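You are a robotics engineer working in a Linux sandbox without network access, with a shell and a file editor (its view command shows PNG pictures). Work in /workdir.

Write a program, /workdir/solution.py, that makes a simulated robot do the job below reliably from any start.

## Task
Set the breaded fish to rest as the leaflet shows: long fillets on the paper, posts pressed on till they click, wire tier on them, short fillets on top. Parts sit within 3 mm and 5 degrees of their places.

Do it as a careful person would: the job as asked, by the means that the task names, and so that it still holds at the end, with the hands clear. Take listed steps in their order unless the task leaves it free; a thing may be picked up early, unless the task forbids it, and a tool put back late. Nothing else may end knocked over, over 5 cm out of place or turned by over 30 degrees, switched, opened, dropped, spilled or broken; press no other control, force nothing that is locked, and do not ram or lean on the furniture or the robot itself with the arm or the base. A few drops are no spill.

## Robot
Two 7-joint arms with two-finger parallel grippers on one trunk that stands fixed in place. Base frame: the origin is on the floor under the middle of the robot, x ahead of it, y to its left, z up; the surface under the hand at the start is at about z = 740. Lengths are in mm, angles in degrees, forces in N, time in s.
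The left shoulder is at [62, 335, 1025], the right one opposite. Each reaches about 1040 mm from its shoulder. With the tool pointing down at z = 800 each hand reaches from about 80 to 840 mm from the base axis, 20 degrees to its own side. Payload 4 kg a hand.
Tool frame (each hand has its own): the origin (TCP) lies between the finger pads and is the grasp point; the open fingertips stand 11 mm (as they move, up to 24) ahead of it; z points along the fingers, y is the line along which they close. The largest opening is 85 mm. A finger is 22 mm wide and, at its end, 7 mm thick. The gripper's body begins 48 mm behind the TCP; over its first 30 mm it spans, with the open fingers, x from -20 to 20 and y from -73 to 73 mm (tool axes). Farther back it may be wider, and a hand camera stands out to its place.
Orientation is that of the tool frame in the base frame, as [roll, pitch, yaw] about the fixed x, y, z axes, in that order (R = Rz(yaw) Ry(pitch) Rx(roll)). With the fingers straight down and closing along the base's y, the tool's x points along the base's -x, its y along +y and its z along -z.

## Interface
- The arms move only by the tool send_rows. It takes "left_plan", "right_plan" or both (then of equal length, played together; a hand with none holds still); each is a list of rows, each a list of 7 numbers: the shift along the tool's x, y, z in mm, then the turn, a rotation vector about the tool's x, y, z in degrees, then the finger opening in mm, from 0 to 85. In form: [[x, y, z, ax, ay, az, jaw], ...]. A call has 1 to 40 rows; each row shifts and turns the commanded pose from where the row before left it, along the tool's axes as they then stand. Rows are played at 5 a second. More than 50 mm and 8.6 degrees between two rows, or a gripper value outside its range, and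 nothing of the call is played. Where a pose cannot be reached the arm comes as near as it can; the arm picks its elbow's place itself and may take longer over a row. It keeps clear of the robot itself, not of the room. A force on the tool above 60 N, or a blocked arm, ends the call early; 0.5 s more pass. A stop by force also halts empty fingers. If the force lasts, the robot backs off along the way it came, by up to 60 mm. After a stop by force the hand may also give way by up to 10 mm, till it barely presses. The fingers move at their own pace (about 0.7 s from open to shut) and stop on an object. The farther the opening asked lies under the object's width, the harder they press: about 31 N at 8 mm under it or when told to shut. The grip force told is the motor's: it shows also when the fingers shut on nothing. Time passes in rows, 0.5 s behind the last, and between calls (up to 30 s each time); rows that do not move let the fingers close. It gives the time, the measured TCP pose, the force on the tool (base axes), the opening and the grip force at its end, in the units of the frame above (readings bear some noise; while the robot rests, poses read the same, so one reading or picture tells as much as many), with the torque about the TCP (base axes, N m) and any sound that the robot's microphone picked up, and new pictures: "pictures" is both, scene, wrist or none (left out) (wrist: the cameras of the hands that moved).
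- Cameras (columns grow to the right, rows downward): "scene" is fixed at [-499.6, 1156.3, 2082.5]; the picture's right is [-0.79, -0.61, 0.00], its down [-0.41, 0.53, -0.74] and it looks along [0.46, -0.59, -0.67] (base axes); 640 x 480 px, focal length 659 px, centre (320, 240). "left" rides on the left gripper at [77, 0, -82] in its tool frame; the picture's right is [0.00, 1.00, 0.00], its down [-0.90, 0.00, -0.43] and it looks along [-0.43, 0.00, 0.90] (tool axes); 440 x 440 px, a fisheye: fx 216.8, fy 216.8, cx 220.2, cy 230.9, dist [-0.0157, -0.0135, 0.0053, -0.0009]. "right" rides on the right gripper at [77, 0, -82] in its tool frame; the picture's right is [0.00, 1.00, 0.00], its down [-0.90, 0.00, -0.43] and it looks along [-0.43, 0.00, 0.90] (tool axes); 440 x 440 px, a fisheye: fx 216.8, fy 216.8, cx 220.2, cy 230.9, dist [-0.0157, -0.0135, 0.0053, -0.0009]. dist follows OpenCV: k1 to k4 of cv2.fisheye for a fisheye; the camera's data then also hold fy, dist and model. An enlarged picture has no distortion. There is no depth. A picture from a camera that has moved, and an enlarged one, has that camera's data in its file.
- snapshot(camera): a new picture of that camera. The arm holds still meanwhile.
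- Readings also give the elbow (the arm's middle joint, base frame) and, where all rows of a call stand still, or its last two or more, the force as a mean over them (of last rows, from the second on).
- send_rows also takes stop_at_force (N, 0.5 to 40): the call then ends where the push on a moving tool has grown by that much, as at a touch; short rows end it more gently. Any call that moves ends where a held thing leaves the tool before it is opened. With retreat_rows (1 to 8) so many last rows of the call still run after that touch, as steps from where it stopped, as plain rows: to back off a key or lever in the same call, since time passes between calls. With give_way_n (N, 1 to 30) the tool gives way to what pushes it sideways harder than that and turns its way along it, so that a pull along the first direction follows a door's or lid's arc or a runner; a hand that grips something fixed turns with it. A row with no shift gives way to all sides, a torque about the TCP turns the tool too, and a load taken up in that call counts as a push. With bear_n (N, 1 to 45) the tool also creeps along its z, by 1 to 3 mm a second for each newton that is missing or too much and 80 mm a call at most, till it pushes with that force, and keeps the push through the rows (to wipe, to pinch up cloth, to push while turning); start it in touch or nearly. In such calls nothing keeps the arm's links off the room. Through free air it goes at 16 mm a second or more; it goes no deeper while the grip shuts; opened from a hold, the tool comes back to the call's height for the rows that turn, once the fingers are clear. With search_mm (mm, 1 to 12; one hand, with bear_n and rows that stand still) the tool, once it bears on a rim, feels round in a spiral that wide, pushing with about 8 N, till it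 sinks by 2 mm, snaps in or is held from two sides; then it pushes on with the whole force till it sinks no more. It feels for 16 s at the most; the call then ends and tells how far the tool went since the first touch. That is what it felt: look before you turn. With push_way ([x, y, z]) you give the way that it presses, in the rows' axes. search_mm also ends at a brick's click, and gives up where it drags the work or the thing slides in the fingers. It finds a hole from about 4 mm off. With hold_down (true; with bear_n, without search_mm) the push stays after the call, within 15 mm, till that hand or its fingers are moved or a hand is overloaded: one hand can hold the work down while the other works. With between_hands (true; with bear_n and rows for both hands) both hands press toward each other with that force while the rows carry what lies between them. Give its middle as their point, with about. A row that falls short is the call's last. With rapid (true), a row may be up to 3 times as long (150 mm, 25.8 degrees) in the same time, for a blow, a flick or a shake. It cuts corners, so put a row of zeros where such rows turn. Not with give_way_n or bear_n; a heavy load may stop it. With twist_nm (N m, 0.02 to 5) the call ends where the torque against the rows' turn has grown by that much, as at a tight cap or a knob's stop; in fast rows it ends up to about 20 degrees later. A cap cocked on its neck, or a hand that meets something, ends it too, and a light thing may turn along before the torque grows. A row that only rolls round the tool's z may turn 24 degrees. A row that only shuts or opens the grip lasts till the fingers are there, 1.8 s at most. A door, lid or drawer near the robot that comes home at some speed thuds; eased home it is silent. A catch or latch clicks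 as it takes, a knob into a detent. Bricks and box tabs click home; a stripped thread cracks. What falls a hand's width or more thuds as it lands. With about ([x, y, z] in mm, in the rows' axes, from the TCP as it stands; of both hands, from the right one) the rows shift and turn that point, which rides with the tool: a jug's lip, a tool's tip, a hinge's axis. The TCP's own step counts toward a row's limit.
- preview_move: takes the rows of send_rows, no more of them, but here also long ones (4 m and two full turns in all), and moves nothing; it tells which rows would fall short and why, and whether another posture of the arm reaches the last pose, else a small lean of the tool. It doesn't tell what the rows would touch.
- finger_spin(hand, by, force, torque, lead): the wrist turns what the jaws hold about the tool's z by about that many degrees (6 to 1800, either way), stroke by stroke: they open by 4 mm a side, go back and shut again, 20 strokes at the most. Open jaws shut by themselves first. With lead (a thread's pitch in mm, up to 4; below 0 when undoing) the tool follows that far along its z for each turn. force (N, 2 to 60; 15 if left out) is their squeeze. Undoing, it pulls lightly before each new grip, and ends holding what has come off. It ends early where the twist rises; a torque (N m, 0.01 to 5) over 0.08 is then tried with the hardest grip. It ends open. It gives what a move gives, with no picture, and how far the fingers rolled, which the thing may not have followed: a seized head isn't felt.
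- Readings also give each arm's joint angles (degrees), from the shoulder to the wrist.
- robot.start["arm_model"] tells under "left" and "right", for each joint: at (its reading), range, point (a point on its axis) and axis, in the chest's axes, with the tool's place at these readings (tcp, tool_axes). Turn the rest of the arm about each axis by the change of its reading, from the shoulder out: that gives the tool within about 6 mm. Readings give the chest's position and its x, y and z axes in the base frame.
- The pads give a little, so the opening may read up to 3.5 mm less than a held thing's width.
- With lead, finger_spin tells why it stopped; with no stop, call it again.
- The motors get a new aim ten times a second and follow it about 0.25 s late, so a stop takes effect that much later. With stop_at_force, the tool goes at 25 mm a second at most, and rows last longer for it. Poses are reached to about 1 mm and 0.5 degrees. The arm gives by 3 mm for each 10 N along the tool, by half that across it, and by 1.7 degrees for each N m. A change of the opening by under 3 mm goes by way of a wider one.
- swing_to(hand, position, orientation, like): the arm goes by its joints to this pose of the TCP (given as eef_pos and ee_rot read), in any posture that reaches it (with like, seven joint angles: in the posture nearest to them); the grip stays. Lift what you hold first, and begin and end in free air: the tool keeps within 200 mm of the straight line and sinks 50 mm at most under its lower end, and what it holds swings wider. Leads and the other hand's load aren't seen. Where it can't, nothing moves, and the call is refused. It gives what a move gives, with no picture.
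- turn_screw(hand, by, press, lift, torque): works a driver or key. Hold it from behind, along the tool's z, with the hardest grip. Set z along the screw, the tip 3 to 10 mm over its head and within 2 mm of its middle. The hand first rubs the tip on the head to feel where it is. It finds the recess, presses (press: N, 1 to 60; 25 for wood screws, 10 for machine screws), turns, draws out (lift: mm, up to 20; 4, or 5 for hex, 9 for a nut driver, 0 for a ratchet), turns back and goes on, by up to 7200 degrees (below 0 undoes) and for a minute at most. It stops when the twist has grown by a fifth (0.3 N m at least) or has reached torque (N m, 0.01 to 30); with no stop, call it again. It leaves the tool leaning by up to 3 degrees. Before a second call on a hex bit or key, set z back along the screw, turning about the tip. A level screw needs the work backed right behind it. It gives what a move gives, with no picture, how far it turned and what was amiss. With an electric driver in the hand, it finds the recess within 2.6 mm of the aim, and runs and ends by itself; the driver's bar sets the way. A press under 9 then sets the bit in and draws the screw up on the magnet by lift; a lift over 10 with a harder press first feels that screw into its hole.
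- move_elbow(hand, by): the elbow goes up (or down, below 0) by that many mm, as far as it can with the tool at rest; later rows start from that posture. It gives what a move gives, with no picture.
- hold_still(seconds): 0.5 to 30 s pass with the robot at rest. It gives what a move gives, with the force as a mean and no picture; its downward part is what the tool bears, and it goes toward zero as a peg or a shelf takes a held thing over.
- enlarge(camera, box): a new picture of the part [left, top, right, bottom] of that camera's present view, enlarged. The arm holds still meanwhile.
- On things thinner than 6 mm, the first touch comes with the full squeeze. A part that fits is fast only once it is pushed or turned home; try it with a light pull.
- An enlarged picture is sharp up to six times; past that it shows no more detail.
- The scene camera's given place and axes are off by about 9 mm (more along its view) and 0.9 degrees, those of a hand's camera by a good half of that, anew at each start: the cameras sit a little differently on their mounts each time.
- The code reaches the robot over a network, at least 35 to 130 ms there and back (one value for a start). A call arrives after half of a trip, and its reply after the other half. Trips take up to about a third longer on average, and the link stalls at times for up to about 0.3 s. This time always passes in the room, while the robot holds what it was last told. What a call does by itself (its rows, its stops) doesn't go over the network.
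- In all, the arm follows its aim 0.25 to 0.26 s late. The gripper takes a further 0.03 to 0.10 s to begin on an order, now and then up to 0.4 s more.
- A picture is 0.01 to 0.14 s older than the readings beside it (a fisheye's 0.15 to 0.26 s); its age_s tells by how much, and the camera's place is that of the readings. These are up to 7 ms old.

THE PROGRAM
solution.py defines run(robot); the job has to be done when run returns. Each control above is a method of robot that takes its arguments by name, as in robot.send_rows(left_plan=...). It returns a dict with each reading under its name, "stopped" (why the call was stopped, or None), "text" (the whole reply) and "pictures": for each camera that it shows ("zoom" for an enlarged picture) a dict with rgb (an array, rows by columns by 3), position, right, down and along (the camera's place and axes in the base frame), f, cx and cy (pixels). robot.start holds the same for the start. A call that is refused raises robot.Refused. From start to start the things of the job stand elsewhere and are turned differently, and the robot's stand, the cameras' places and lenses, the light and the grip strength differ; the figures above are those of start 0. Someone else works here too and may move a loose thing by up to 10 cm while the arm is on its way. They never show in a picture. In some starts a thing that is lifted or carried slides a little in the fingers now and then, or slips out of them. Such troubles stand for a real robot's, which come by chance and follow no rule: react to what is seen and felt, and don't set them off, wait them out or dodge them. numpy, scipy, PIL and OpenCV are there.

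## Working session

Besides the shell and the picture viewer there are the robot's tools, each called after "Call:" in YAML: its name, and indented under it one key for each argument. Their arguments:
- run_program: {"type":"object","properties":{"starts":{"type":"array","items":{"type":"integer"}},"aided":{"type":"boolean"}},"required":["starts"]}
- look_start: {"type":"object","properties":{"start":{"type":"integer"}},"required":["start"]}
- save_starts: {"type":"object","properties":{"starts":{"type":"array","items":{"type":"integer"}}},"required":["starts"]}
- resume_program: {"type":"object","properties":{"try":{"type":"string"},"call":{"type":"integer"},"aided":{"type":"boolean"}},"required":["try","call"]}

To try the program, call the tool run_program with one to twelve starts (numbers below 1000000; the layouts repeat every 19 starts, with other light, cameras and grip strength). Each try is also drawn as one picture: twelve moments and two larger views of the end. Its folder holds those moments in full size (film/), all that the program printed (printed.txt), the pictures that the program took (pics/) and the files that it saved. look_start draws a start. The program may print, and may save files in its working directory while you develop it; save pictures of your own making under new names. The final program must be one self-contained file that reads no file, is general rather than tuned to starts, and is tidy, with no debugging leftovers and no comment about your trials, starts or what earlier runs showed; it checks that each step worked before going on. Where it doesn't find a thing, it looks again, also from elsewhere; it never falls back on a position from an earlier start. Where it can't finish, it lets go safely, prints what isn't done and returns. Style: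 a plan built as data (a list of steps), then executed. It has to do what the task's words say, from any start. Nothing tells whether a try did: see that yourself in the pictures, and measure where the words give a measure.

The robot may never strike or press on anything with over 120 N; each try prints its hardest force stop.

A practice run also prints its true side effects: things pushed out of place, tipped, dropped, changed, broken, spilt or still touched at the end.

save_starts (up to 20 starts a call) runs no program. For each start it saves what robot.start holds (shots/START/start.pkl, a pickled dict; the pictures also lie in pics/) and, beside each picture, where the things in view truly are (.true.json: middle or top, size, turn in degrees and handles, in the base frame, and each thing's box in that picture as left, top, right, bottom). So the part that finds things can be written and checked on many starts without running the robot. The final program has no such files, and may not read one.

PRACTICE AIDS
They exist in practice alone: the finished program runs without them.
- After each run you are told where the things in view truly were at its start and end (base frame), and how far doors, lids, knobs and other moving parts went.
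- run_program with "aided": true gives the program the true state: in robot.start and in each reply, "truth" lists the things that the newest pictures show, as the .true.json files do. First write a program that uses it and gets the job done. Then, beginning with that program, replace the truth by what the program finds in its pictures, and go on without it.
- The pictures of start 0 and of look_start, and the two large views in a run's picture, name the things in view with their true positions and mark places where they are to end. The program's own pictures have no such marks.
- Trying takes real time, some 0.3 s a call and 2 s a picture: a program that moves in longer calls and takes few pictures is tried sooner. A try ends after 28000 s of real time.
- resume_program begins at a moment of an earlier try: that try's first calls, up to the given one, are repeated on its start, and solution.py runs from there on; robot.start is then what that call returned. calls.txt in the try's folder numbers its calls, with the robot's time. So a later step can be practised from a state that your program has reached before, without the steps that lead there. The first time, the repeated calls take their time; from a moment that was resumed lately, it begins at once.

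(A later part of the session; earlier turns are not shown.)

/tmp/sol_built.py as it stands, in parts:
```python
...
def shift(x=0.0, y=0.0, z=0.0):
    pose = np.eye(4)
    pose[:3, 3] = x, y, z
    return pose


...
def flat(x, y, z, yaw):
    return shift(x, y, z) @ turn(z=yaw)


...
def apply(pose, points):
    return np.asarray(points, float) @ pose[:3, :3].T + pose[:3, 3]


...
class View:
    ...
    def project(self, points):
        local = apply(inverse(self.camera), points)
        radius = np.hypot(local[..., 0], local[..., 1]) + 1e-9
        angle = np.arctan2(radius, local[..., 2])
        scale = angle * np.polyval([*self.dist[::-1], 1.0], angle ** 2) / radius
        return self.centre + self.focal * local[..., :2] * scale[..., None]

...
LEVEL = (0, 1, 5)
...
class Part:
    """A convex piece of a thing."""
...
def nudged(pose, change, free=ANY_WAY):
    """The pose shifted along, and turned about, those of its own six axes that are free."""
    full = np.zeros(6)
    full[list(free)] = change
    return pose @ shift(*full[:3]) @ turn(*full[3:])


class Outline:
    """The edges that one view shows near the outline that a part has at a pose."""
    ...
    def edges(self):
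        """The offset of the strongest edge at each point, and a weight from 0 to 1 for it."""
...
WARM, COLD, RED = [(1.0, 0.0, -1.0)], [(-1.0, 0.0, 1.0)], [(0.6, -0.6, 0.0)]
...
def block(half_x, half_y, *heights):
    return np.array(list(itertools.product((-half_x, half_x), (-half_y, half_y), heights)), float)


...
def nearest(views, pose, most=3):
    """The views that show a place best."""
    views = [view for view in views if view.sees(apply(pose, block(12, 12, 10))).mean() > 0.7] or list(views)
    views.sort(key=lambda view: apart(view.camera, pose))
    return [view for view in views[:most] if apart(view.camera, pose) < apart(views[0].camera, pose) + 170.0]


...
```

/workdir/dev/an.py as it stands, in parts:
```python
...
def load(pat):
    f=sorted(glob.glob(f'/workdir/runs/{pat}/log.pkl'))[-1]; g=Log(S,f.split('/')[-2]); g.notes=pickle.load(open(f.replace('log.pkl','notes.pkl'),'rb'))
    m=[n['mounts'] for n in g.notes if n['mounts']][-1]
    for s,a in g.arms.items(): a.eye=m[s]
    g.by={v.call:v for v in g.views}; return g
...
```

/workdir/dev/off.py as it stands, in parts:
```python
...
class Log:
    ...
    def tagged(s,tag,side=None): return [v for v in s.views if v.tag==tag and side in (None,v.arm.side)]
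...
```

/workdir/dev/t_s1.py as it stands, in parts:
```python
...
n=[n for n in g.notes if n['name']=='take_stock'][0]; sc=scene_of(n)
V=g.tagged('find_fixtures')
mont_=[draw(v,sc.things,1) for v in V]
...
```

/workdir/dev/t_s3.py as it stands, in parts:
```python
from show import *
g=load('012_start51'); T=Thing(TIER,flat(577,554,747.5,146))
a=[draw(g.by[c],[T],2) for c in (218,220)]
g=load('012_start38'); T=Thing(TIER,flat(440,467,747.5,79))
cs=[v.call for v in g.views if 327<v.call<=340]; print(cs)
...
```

View /workdir/my/a.png

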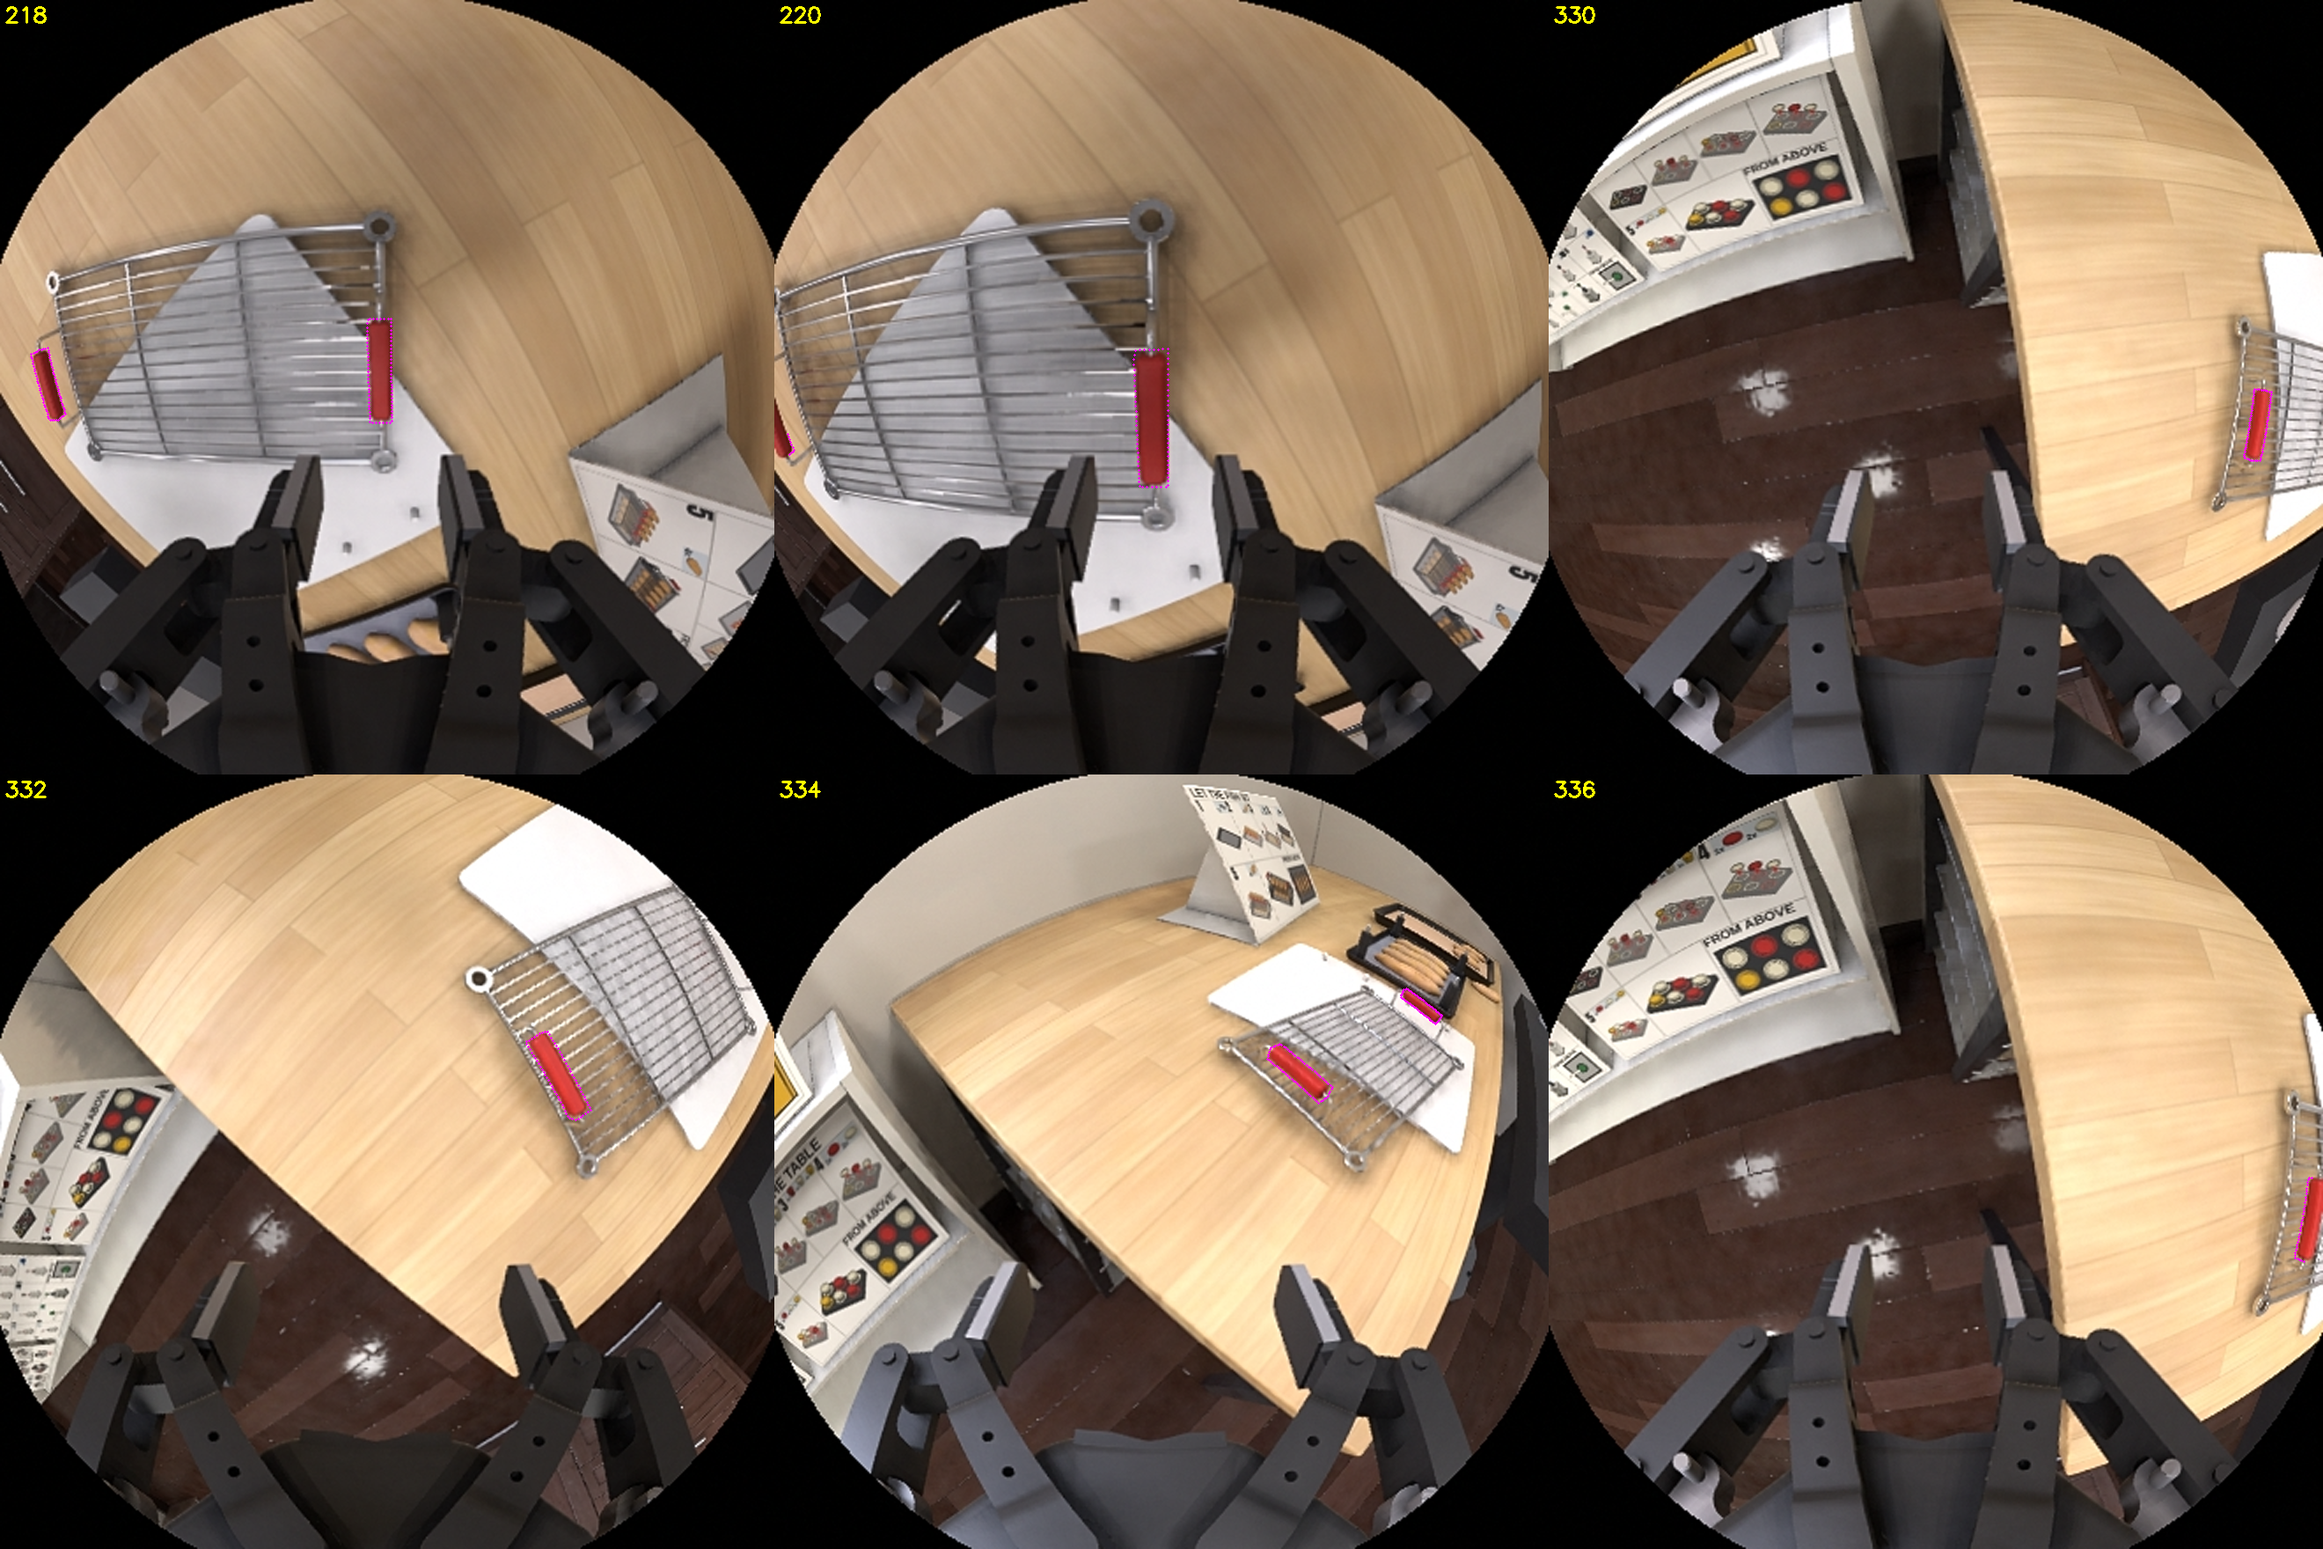

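```bash
cd /workdir/dev && export OMP_NUM_THREADS=1 OPENBLAS_NUM_THREADS=1; cat > t_s4.py <<'E'
from show import *
from scipy.optimize import minimize
def bar(a,b,c,d,r):
    return np.concatenate([block(a,b-r,c-d+r,c+d-r),block(a-r,b,c-d+r,c+d-r),block(a-r,b-r,c-d,c+d)])
sets=[]
g=load('012_start51'); sets.append((flat(577,554,748,146),[g.by[c] for c in (218,220)]+nearest(g.tagged('find_fixtures'),flat(577,554,748,146),3)))
g=load('012_start38'); sets.append((flat(440,467,748,79),[g.by[c] for c in (330,332,334,338,340)]+nearest(g.tagged('find_fixtures'),flat(440,467,748,146),3)))
def parts(v): return [Part(apply(shift(s*v[5]),bar(*v[:5])),RED,0.03,0.25) for s in(-1,1)]
v=np.array([6.5,30,35,6,1.5,140]+[0]*6,float)
for it in range(4):
    O=[]
    for k,(P,V) in enumerate(sets):
        for view in V:
            for j,p in enumerate(parts(v)):
                o=Outline(view,p,nudged(P,v[6+3*k:9+3*k],LEVEL),3.5,())
                if len(o.points)>20: O.append((k,j,o,*o.edges()))
    def err(w):
        out=[]; ps=parts(w)
        for k,j,o,off,wt in O:
            pose=nudged(sets[k][0],w[6+3*k:9+3*k],LEVEL); px=o.view.project(apply(pose,ps[j].points))
            sup=((px[None]-o.pixels[:,None])*o.normals[:,None]).sum(-1).max(1)/o.scale
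            out.append(wt*(sup-off)*min(o.scale,1.2))
        return np.concatenate(out)
    r=least_squares(err,v,loss='soft_l1',f_scale=.4,diff_step=None,x_scale=1.0); v=r.x; print(v.round(2),np.median(np.abs(r.fun)).round(2))
E
timeout 500 python3 t_s4.py
```

```text
[  6.34  29.64  36.43   7.31   3.33 139.88  -0.29   0.04   0.12   0.27   0.24  -0.47] 0.17
[  6.38  29.57  36.39   7.17   3.07 139.88  -0.29  -0.01   0.14   0.27   0.27  -0.5 ] 0.17
[  6.38  29.6   36.4    7.19   3.12 139.88  -0.29  -0.01   0.12   0.27   0.28  -0.5 ] 0.17
[  6.38  29.6   36.4    7.18   3.11 139.88  -0.29  -0.01   0.14   0.27   0.28  -0.5 ] 0.16
```

View /workdir/runs/012_start38/film.png

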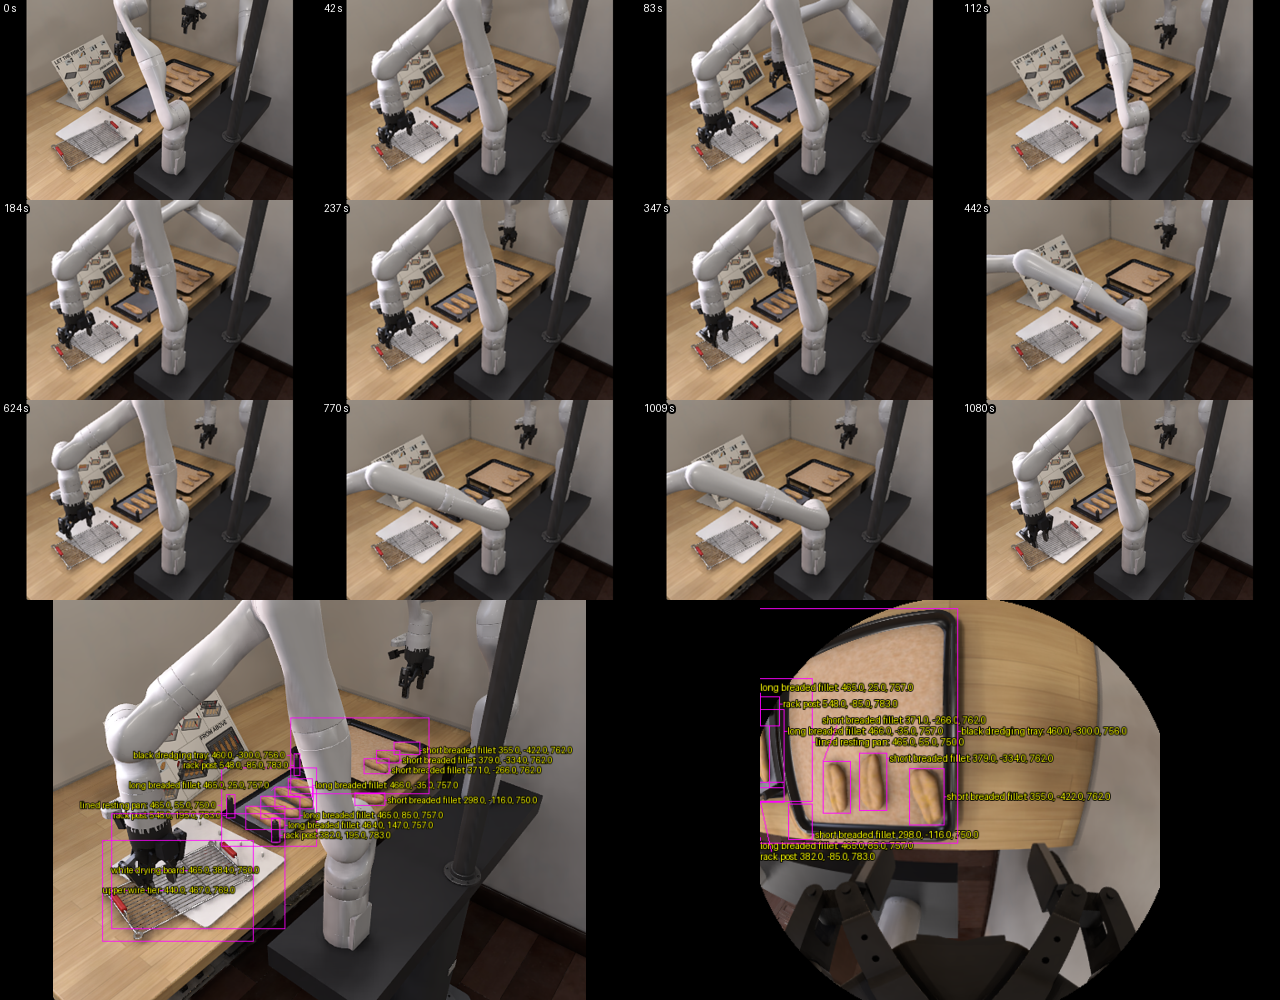

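```bash
cd /workdir/dev && export OMP_NUM_THREADS=1 OPENBLAS_NUM_THREADS=1; cat leaf.py; ls ../runs/00[2-6]*/pics | grep -i zoom | head -30; ls ../runs/002_start5; timeout 300 python3 show.py '012_start38' notes 0 130 | cut -c1-130 | grep -v -e choose -e take
```

```text
from cam import *
from mont import mont
from scipy.optimize import minimize
from scipy.ndimage import map_coordinates as mc
p=loadp('004',3);g=p['rgb'].astype(float).mean(2)
pts=(A([[634,145],[1016,146],[1017,374],[627,373]])-[572,0])/1.3
def asym(c):
    a=np.linspace(0,np.pi,40);r=np.arange(1,10,.5)[:,None]
    d=mc(g,[c[1]+r*np.sin(a),c[0]+r*np.cos(a)],order=3)-mc(g,[c[1]-r*np.sin(a),c[0]-r*np.cos(a)],order=3)
    return (d**2).mean()
pts=A([minimize(asym,c,method='Nelder-Mead',options=dict(initial_simplex=c+A([[0,0],[.7,0],[0,.7]]))).x for c in pts]);print(pts)
W=A([[140,-83],[-140,-83],[-140,83],[140,83]])
res=.2;half=(170,110)
H=cv2.getPerspectiveTransform(pts.astype('f4'),np.c_[(W[:,0]+170)/res,(110-W[:,1])/res].astype('f4'))
im=cv2.warpPerspective(p['rgb'],H,(1701,1101),flags=cv2.INTER_CUBIC)
f=im.astype(float);m=((f[...,0]-f[...,2])>35)&(f[...,1]>f[...,2]+15)
m=cv2.morphologyEx(m.astype('u1'),cv2.MORPH_CLOSE,np.ones((31,1),'u1'))
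n,l,st,ce=cv2.connectedComponentsWithStats(m)
for s,c in zip(st[1:],ce[1:]):
    if s[4]>5000: print('x',s[0]*res-170,(s[0]+s[2]-1)*res-170,'mid',(s[0]+s[2]/2-.5)*res-170,'cen',c[0]*res-170,'y',110-s[1]*res,110-(s[1]+s[3]-1)*res)
mont([grid(np.clip(f*1.6,0,255).astype('u1'),half,res)],'../my/a.png',1)
001_zoom.json
001_zoom.png
002_zoom.json
002_zoom.png
003_zoom.json
003_zoom.png
004_zoom.json
004_zoom.png
005_zoom.json
005_zoom.png
006_zoom.json
006_zoom.png
007_zoom.json
007_zoom.png
008_zoom.json
008_zoom.png
009_zoom.json
009_zoom.png
003_zoom.json
003_zoom.png
004_zoom.json
004_zoom.png
005_zoom.json
005_zoom.png
009_zoom.json
009_zoom.png
012_zoom.json
012_zoom.png
015_zoom.json
015_zoom.png
pics
5 t36 get_ready [] -> True
26  find_fixtures [] -> True
38  calibrate ['right', 7] -> True
38  calibrate_camera err [-0.4  0.1  0.5] 0.1 calls (26, 38)
49  calibrate ['left', 9] -> True
49  calibrate_camera err [-0.4  0.   0.5] -0.1 calls (38, 49)
49  find_parts [] -> True
52  watch long fillet moved [-0.5  0.2  0. ] 0.2 err [0.  0.  0.5] 1.3
54  watch long fillet moved [0.6 0.3 0. ] -0.3 err [0.6 0.3 0.5] 1.0
61  see_load long fillet load [ 3.5  0.7 24.5] err [0.7 1.  0.3] 0.8
61  check_pan err [-0.3  0.   0.5] -0.0 calls (61, 61)
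63  see_load long fillet load [ 3.7  0.9 24.5] err [0.8 1.4 0.8] 0.9
69 t161 let_go [0] -> 
71  watch long fillet moved [-0.3 -0.1  0. ] 0.3 err [ 0.6  0.5 -0.5] 0.3
71  lay_fillet ['long fillet', 0] -> True
73  watch long fillet moved [ 0.9 -0.9  0. ] 0.0 err [ 1.  -0.5  0.5] 1.2
75  watch long fillet moved [-0.3 -0.2  0. ] -0.3 err [ 0.7 -0.7  0.5] 0.8
82  see_load long fillet load [-3.2 -0.2 25.3] err [ 0.  -0.7  0.5] 0.9
82  check_pan err [-0.3  0.1  0.5] 0.0 calls (82, 82)
84  see_load long fillet load [-3.2 -0.2 25.3] err [-0.1 -0.7  0.2] 1.3
90 t194 let_go [1] -> 
92  watch long fillet moved [-0.1 -0.2  0. ] 0.0 err [ 0.7 -0.7 -0.5] 1.4
92  lay_fillet ['long fillet', 1] -> True
94  watch long fillet moved [-0.1  0.5  0. ] -0.8 err [ 0.4 -0.9  0.5] 1.4
96  watch long fillet moved [-0.   0.1  0. ] -0.1 err [ 0.4 -0.8  0.5] 1.3
103  see_load long fillet load [-2.  -0.2 25.1] err [ 0.2 -0.4 -0.4] 0.5
103  check_pan err [-0.2  0.1  0.5] 0.0 calls (103, 103)
105  see_load long fillet load [-2.  -0.2 25.1] err [-0.1 -0.3 -0.6] 1.0
111 t229 let_go [2] -> 
113  watch long fillet moved [ 0.2 -0.   0. ] -0.1 err [-0.3 -0.1 -0.5] 0.9
113  lay_fillet ['long fillet', 2] -> True
115  watch long fillet moved [-1.  -1.2  0. ] 0.5 err [1.4 1.  0.5] -0.1
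115  lay_fillet ['long fillet', 3] -> False
117  watch long fillet moved [ 0.2 -1.   0. ] 0.1 err [1.6 0.  0.5] 0.0
119  watch long fillet moved [-1.  -0.4  0. ] 0.2 err [ 0.6 -0.4  0.5] 0.2
126  watch long fillet moved [ 3.3 -0.3  0. ] -4.1 err [ 0.6 -1.2  0.5] 1.2
126  drag [] -> 
126  lay_fillet ['long fillet', 3] -> False
128  watch long fillet moved [-0.1 -0.1  0. ] 0.2 err [ 0.5 -1.2  0.5] 1.3
130  watch long fillet moved [-0.5  0.5  0. ] 0.1 err [-0.  -0.7  0.5] 1.5
```

```bash
cd /workdir/dev && export OMP_NUM_THREADS=1 OPENBLAS_NUM_THREADS=1; timeout 100 python3 leaf.py;  timeout 300 python3 show.py '012_start38' calls 62 69 | cut -c1-130; timeout 300 python3 show.py '012_start38' calls 0 6 | cut -c1-330; python3 -c "
import cv2
a=cv2.imread('../my/a.png'); print(a.shape); cv2.imwrite('../my/a.png',cv2.resize(a,None,fx=.6,fy=.6,interpolation=cv2.INTER_AREA))"
```

```text
[[ 47.2724288  111.78291878]
 [340.76193991 112.58715171]
 [342.67057881 288.43846611]
 [ 41.99539709 286.49414761]]
x -108.6 -70.39999999999999 mid -89.5 cen -88.97978291832425 y 67.19999999999999 -67.60000000000002
x -48.599999999999994 -10.399999999999977 mid -29.5 cen -28.702787781511745 y 67.19999999999999 -67.4
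x 11.200000000000017 49.60000000000002 mid 30.400000000000006 cen 30.618704236731816 y 67.19999999999999 -67.4
x 71.4 109.60000000000002 mid 90.5 cen 90.96901247900172 y 67.19999999999999 -67.20000000000002
62 send r 7 {} [462.8, 145.2, 788.8] [179.7, 0.3, 0.3] F [0.1, 0.4, -1.0] w 38.4
63 snapshot right
64 send r 2 {} [461.4, 146.9, 784.0] [179.7, 0.3, 0.3] F [0.0, -0.3, -1.2] w 38.4
65 send r 2 {} [461.4, 145.3, 778.5] [179.7, 0.3, 0.3] F [0.6, -0.3, -1.7] w 38.4
66 send r 2 {} [460.7, 146.5, 774.6] [179.7, 0.3, 0.3] F [0.3, 0.4, -0.5] w 38.4
67 send r 4 {'stop_at_force': 3.0} [461.0, 147.0, 771.5] [179.9, 0.3, 0.4] F [0.2, -0.3, -0.4] w 38.4 stopped in row 3 (right hand
68 send r 1 {} [461.0, 147.1, 771.5] [179.9, 0.3, 0.4] F [0.0, 0.2, 0.2] w 46.3
69 send r 8 {} [460.2, 147.8, 821.0] [179.9, 0.3, 0.4] F [-0.5, 0.9, 0.6] w 46.3
1 move r 0 {'hand': 'right', 'by': 300.0} [431.9, -329.5, 1069.8] [-180.0, 0.0, 180.0] F [1.0, -0.3, 0.5] w 85.2
2 swin r 0 {'hand': 'right', 'like': [0.409519122164186, 8.07216033510241, 0.0, 93.8, 0.0, 70.0, -179.60387180694727], 'position': [431.9, -329.5, 1069.8], 'orientation': [-180.0, 0.0, 180.0]} [432.0, -329.6, 1070.4] [-179.9, -0.1, 179.8] F [-1.0, 0.5, 0.3] w 85.2
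3 send r 30 {} [385.6, -470.5, 939.6] [-179.8, 0.1, 0.3] F [-0.4, 0.0, 0.1] w 85.2
4 move l 0 {'hand': 'left', 'by': 300.0} [534.9, 95.6, 1022.5] [-180.0, 0.0, -180.0] F [-0.2, -0.4, 0.2] w 85.1
5 send l 29 {} [310.2, 589.1, 939.8] [180.0, 0.3, 0.1] F [0.4, -0.2, 0.4] w 85.1
6 send r 3 {} [385.7, -470.8, 960.2] [-179.9, -0.1, -0.2] F [-0.3, 0.0, -0.3] w 85.2
(1101, 1701, 3)
```

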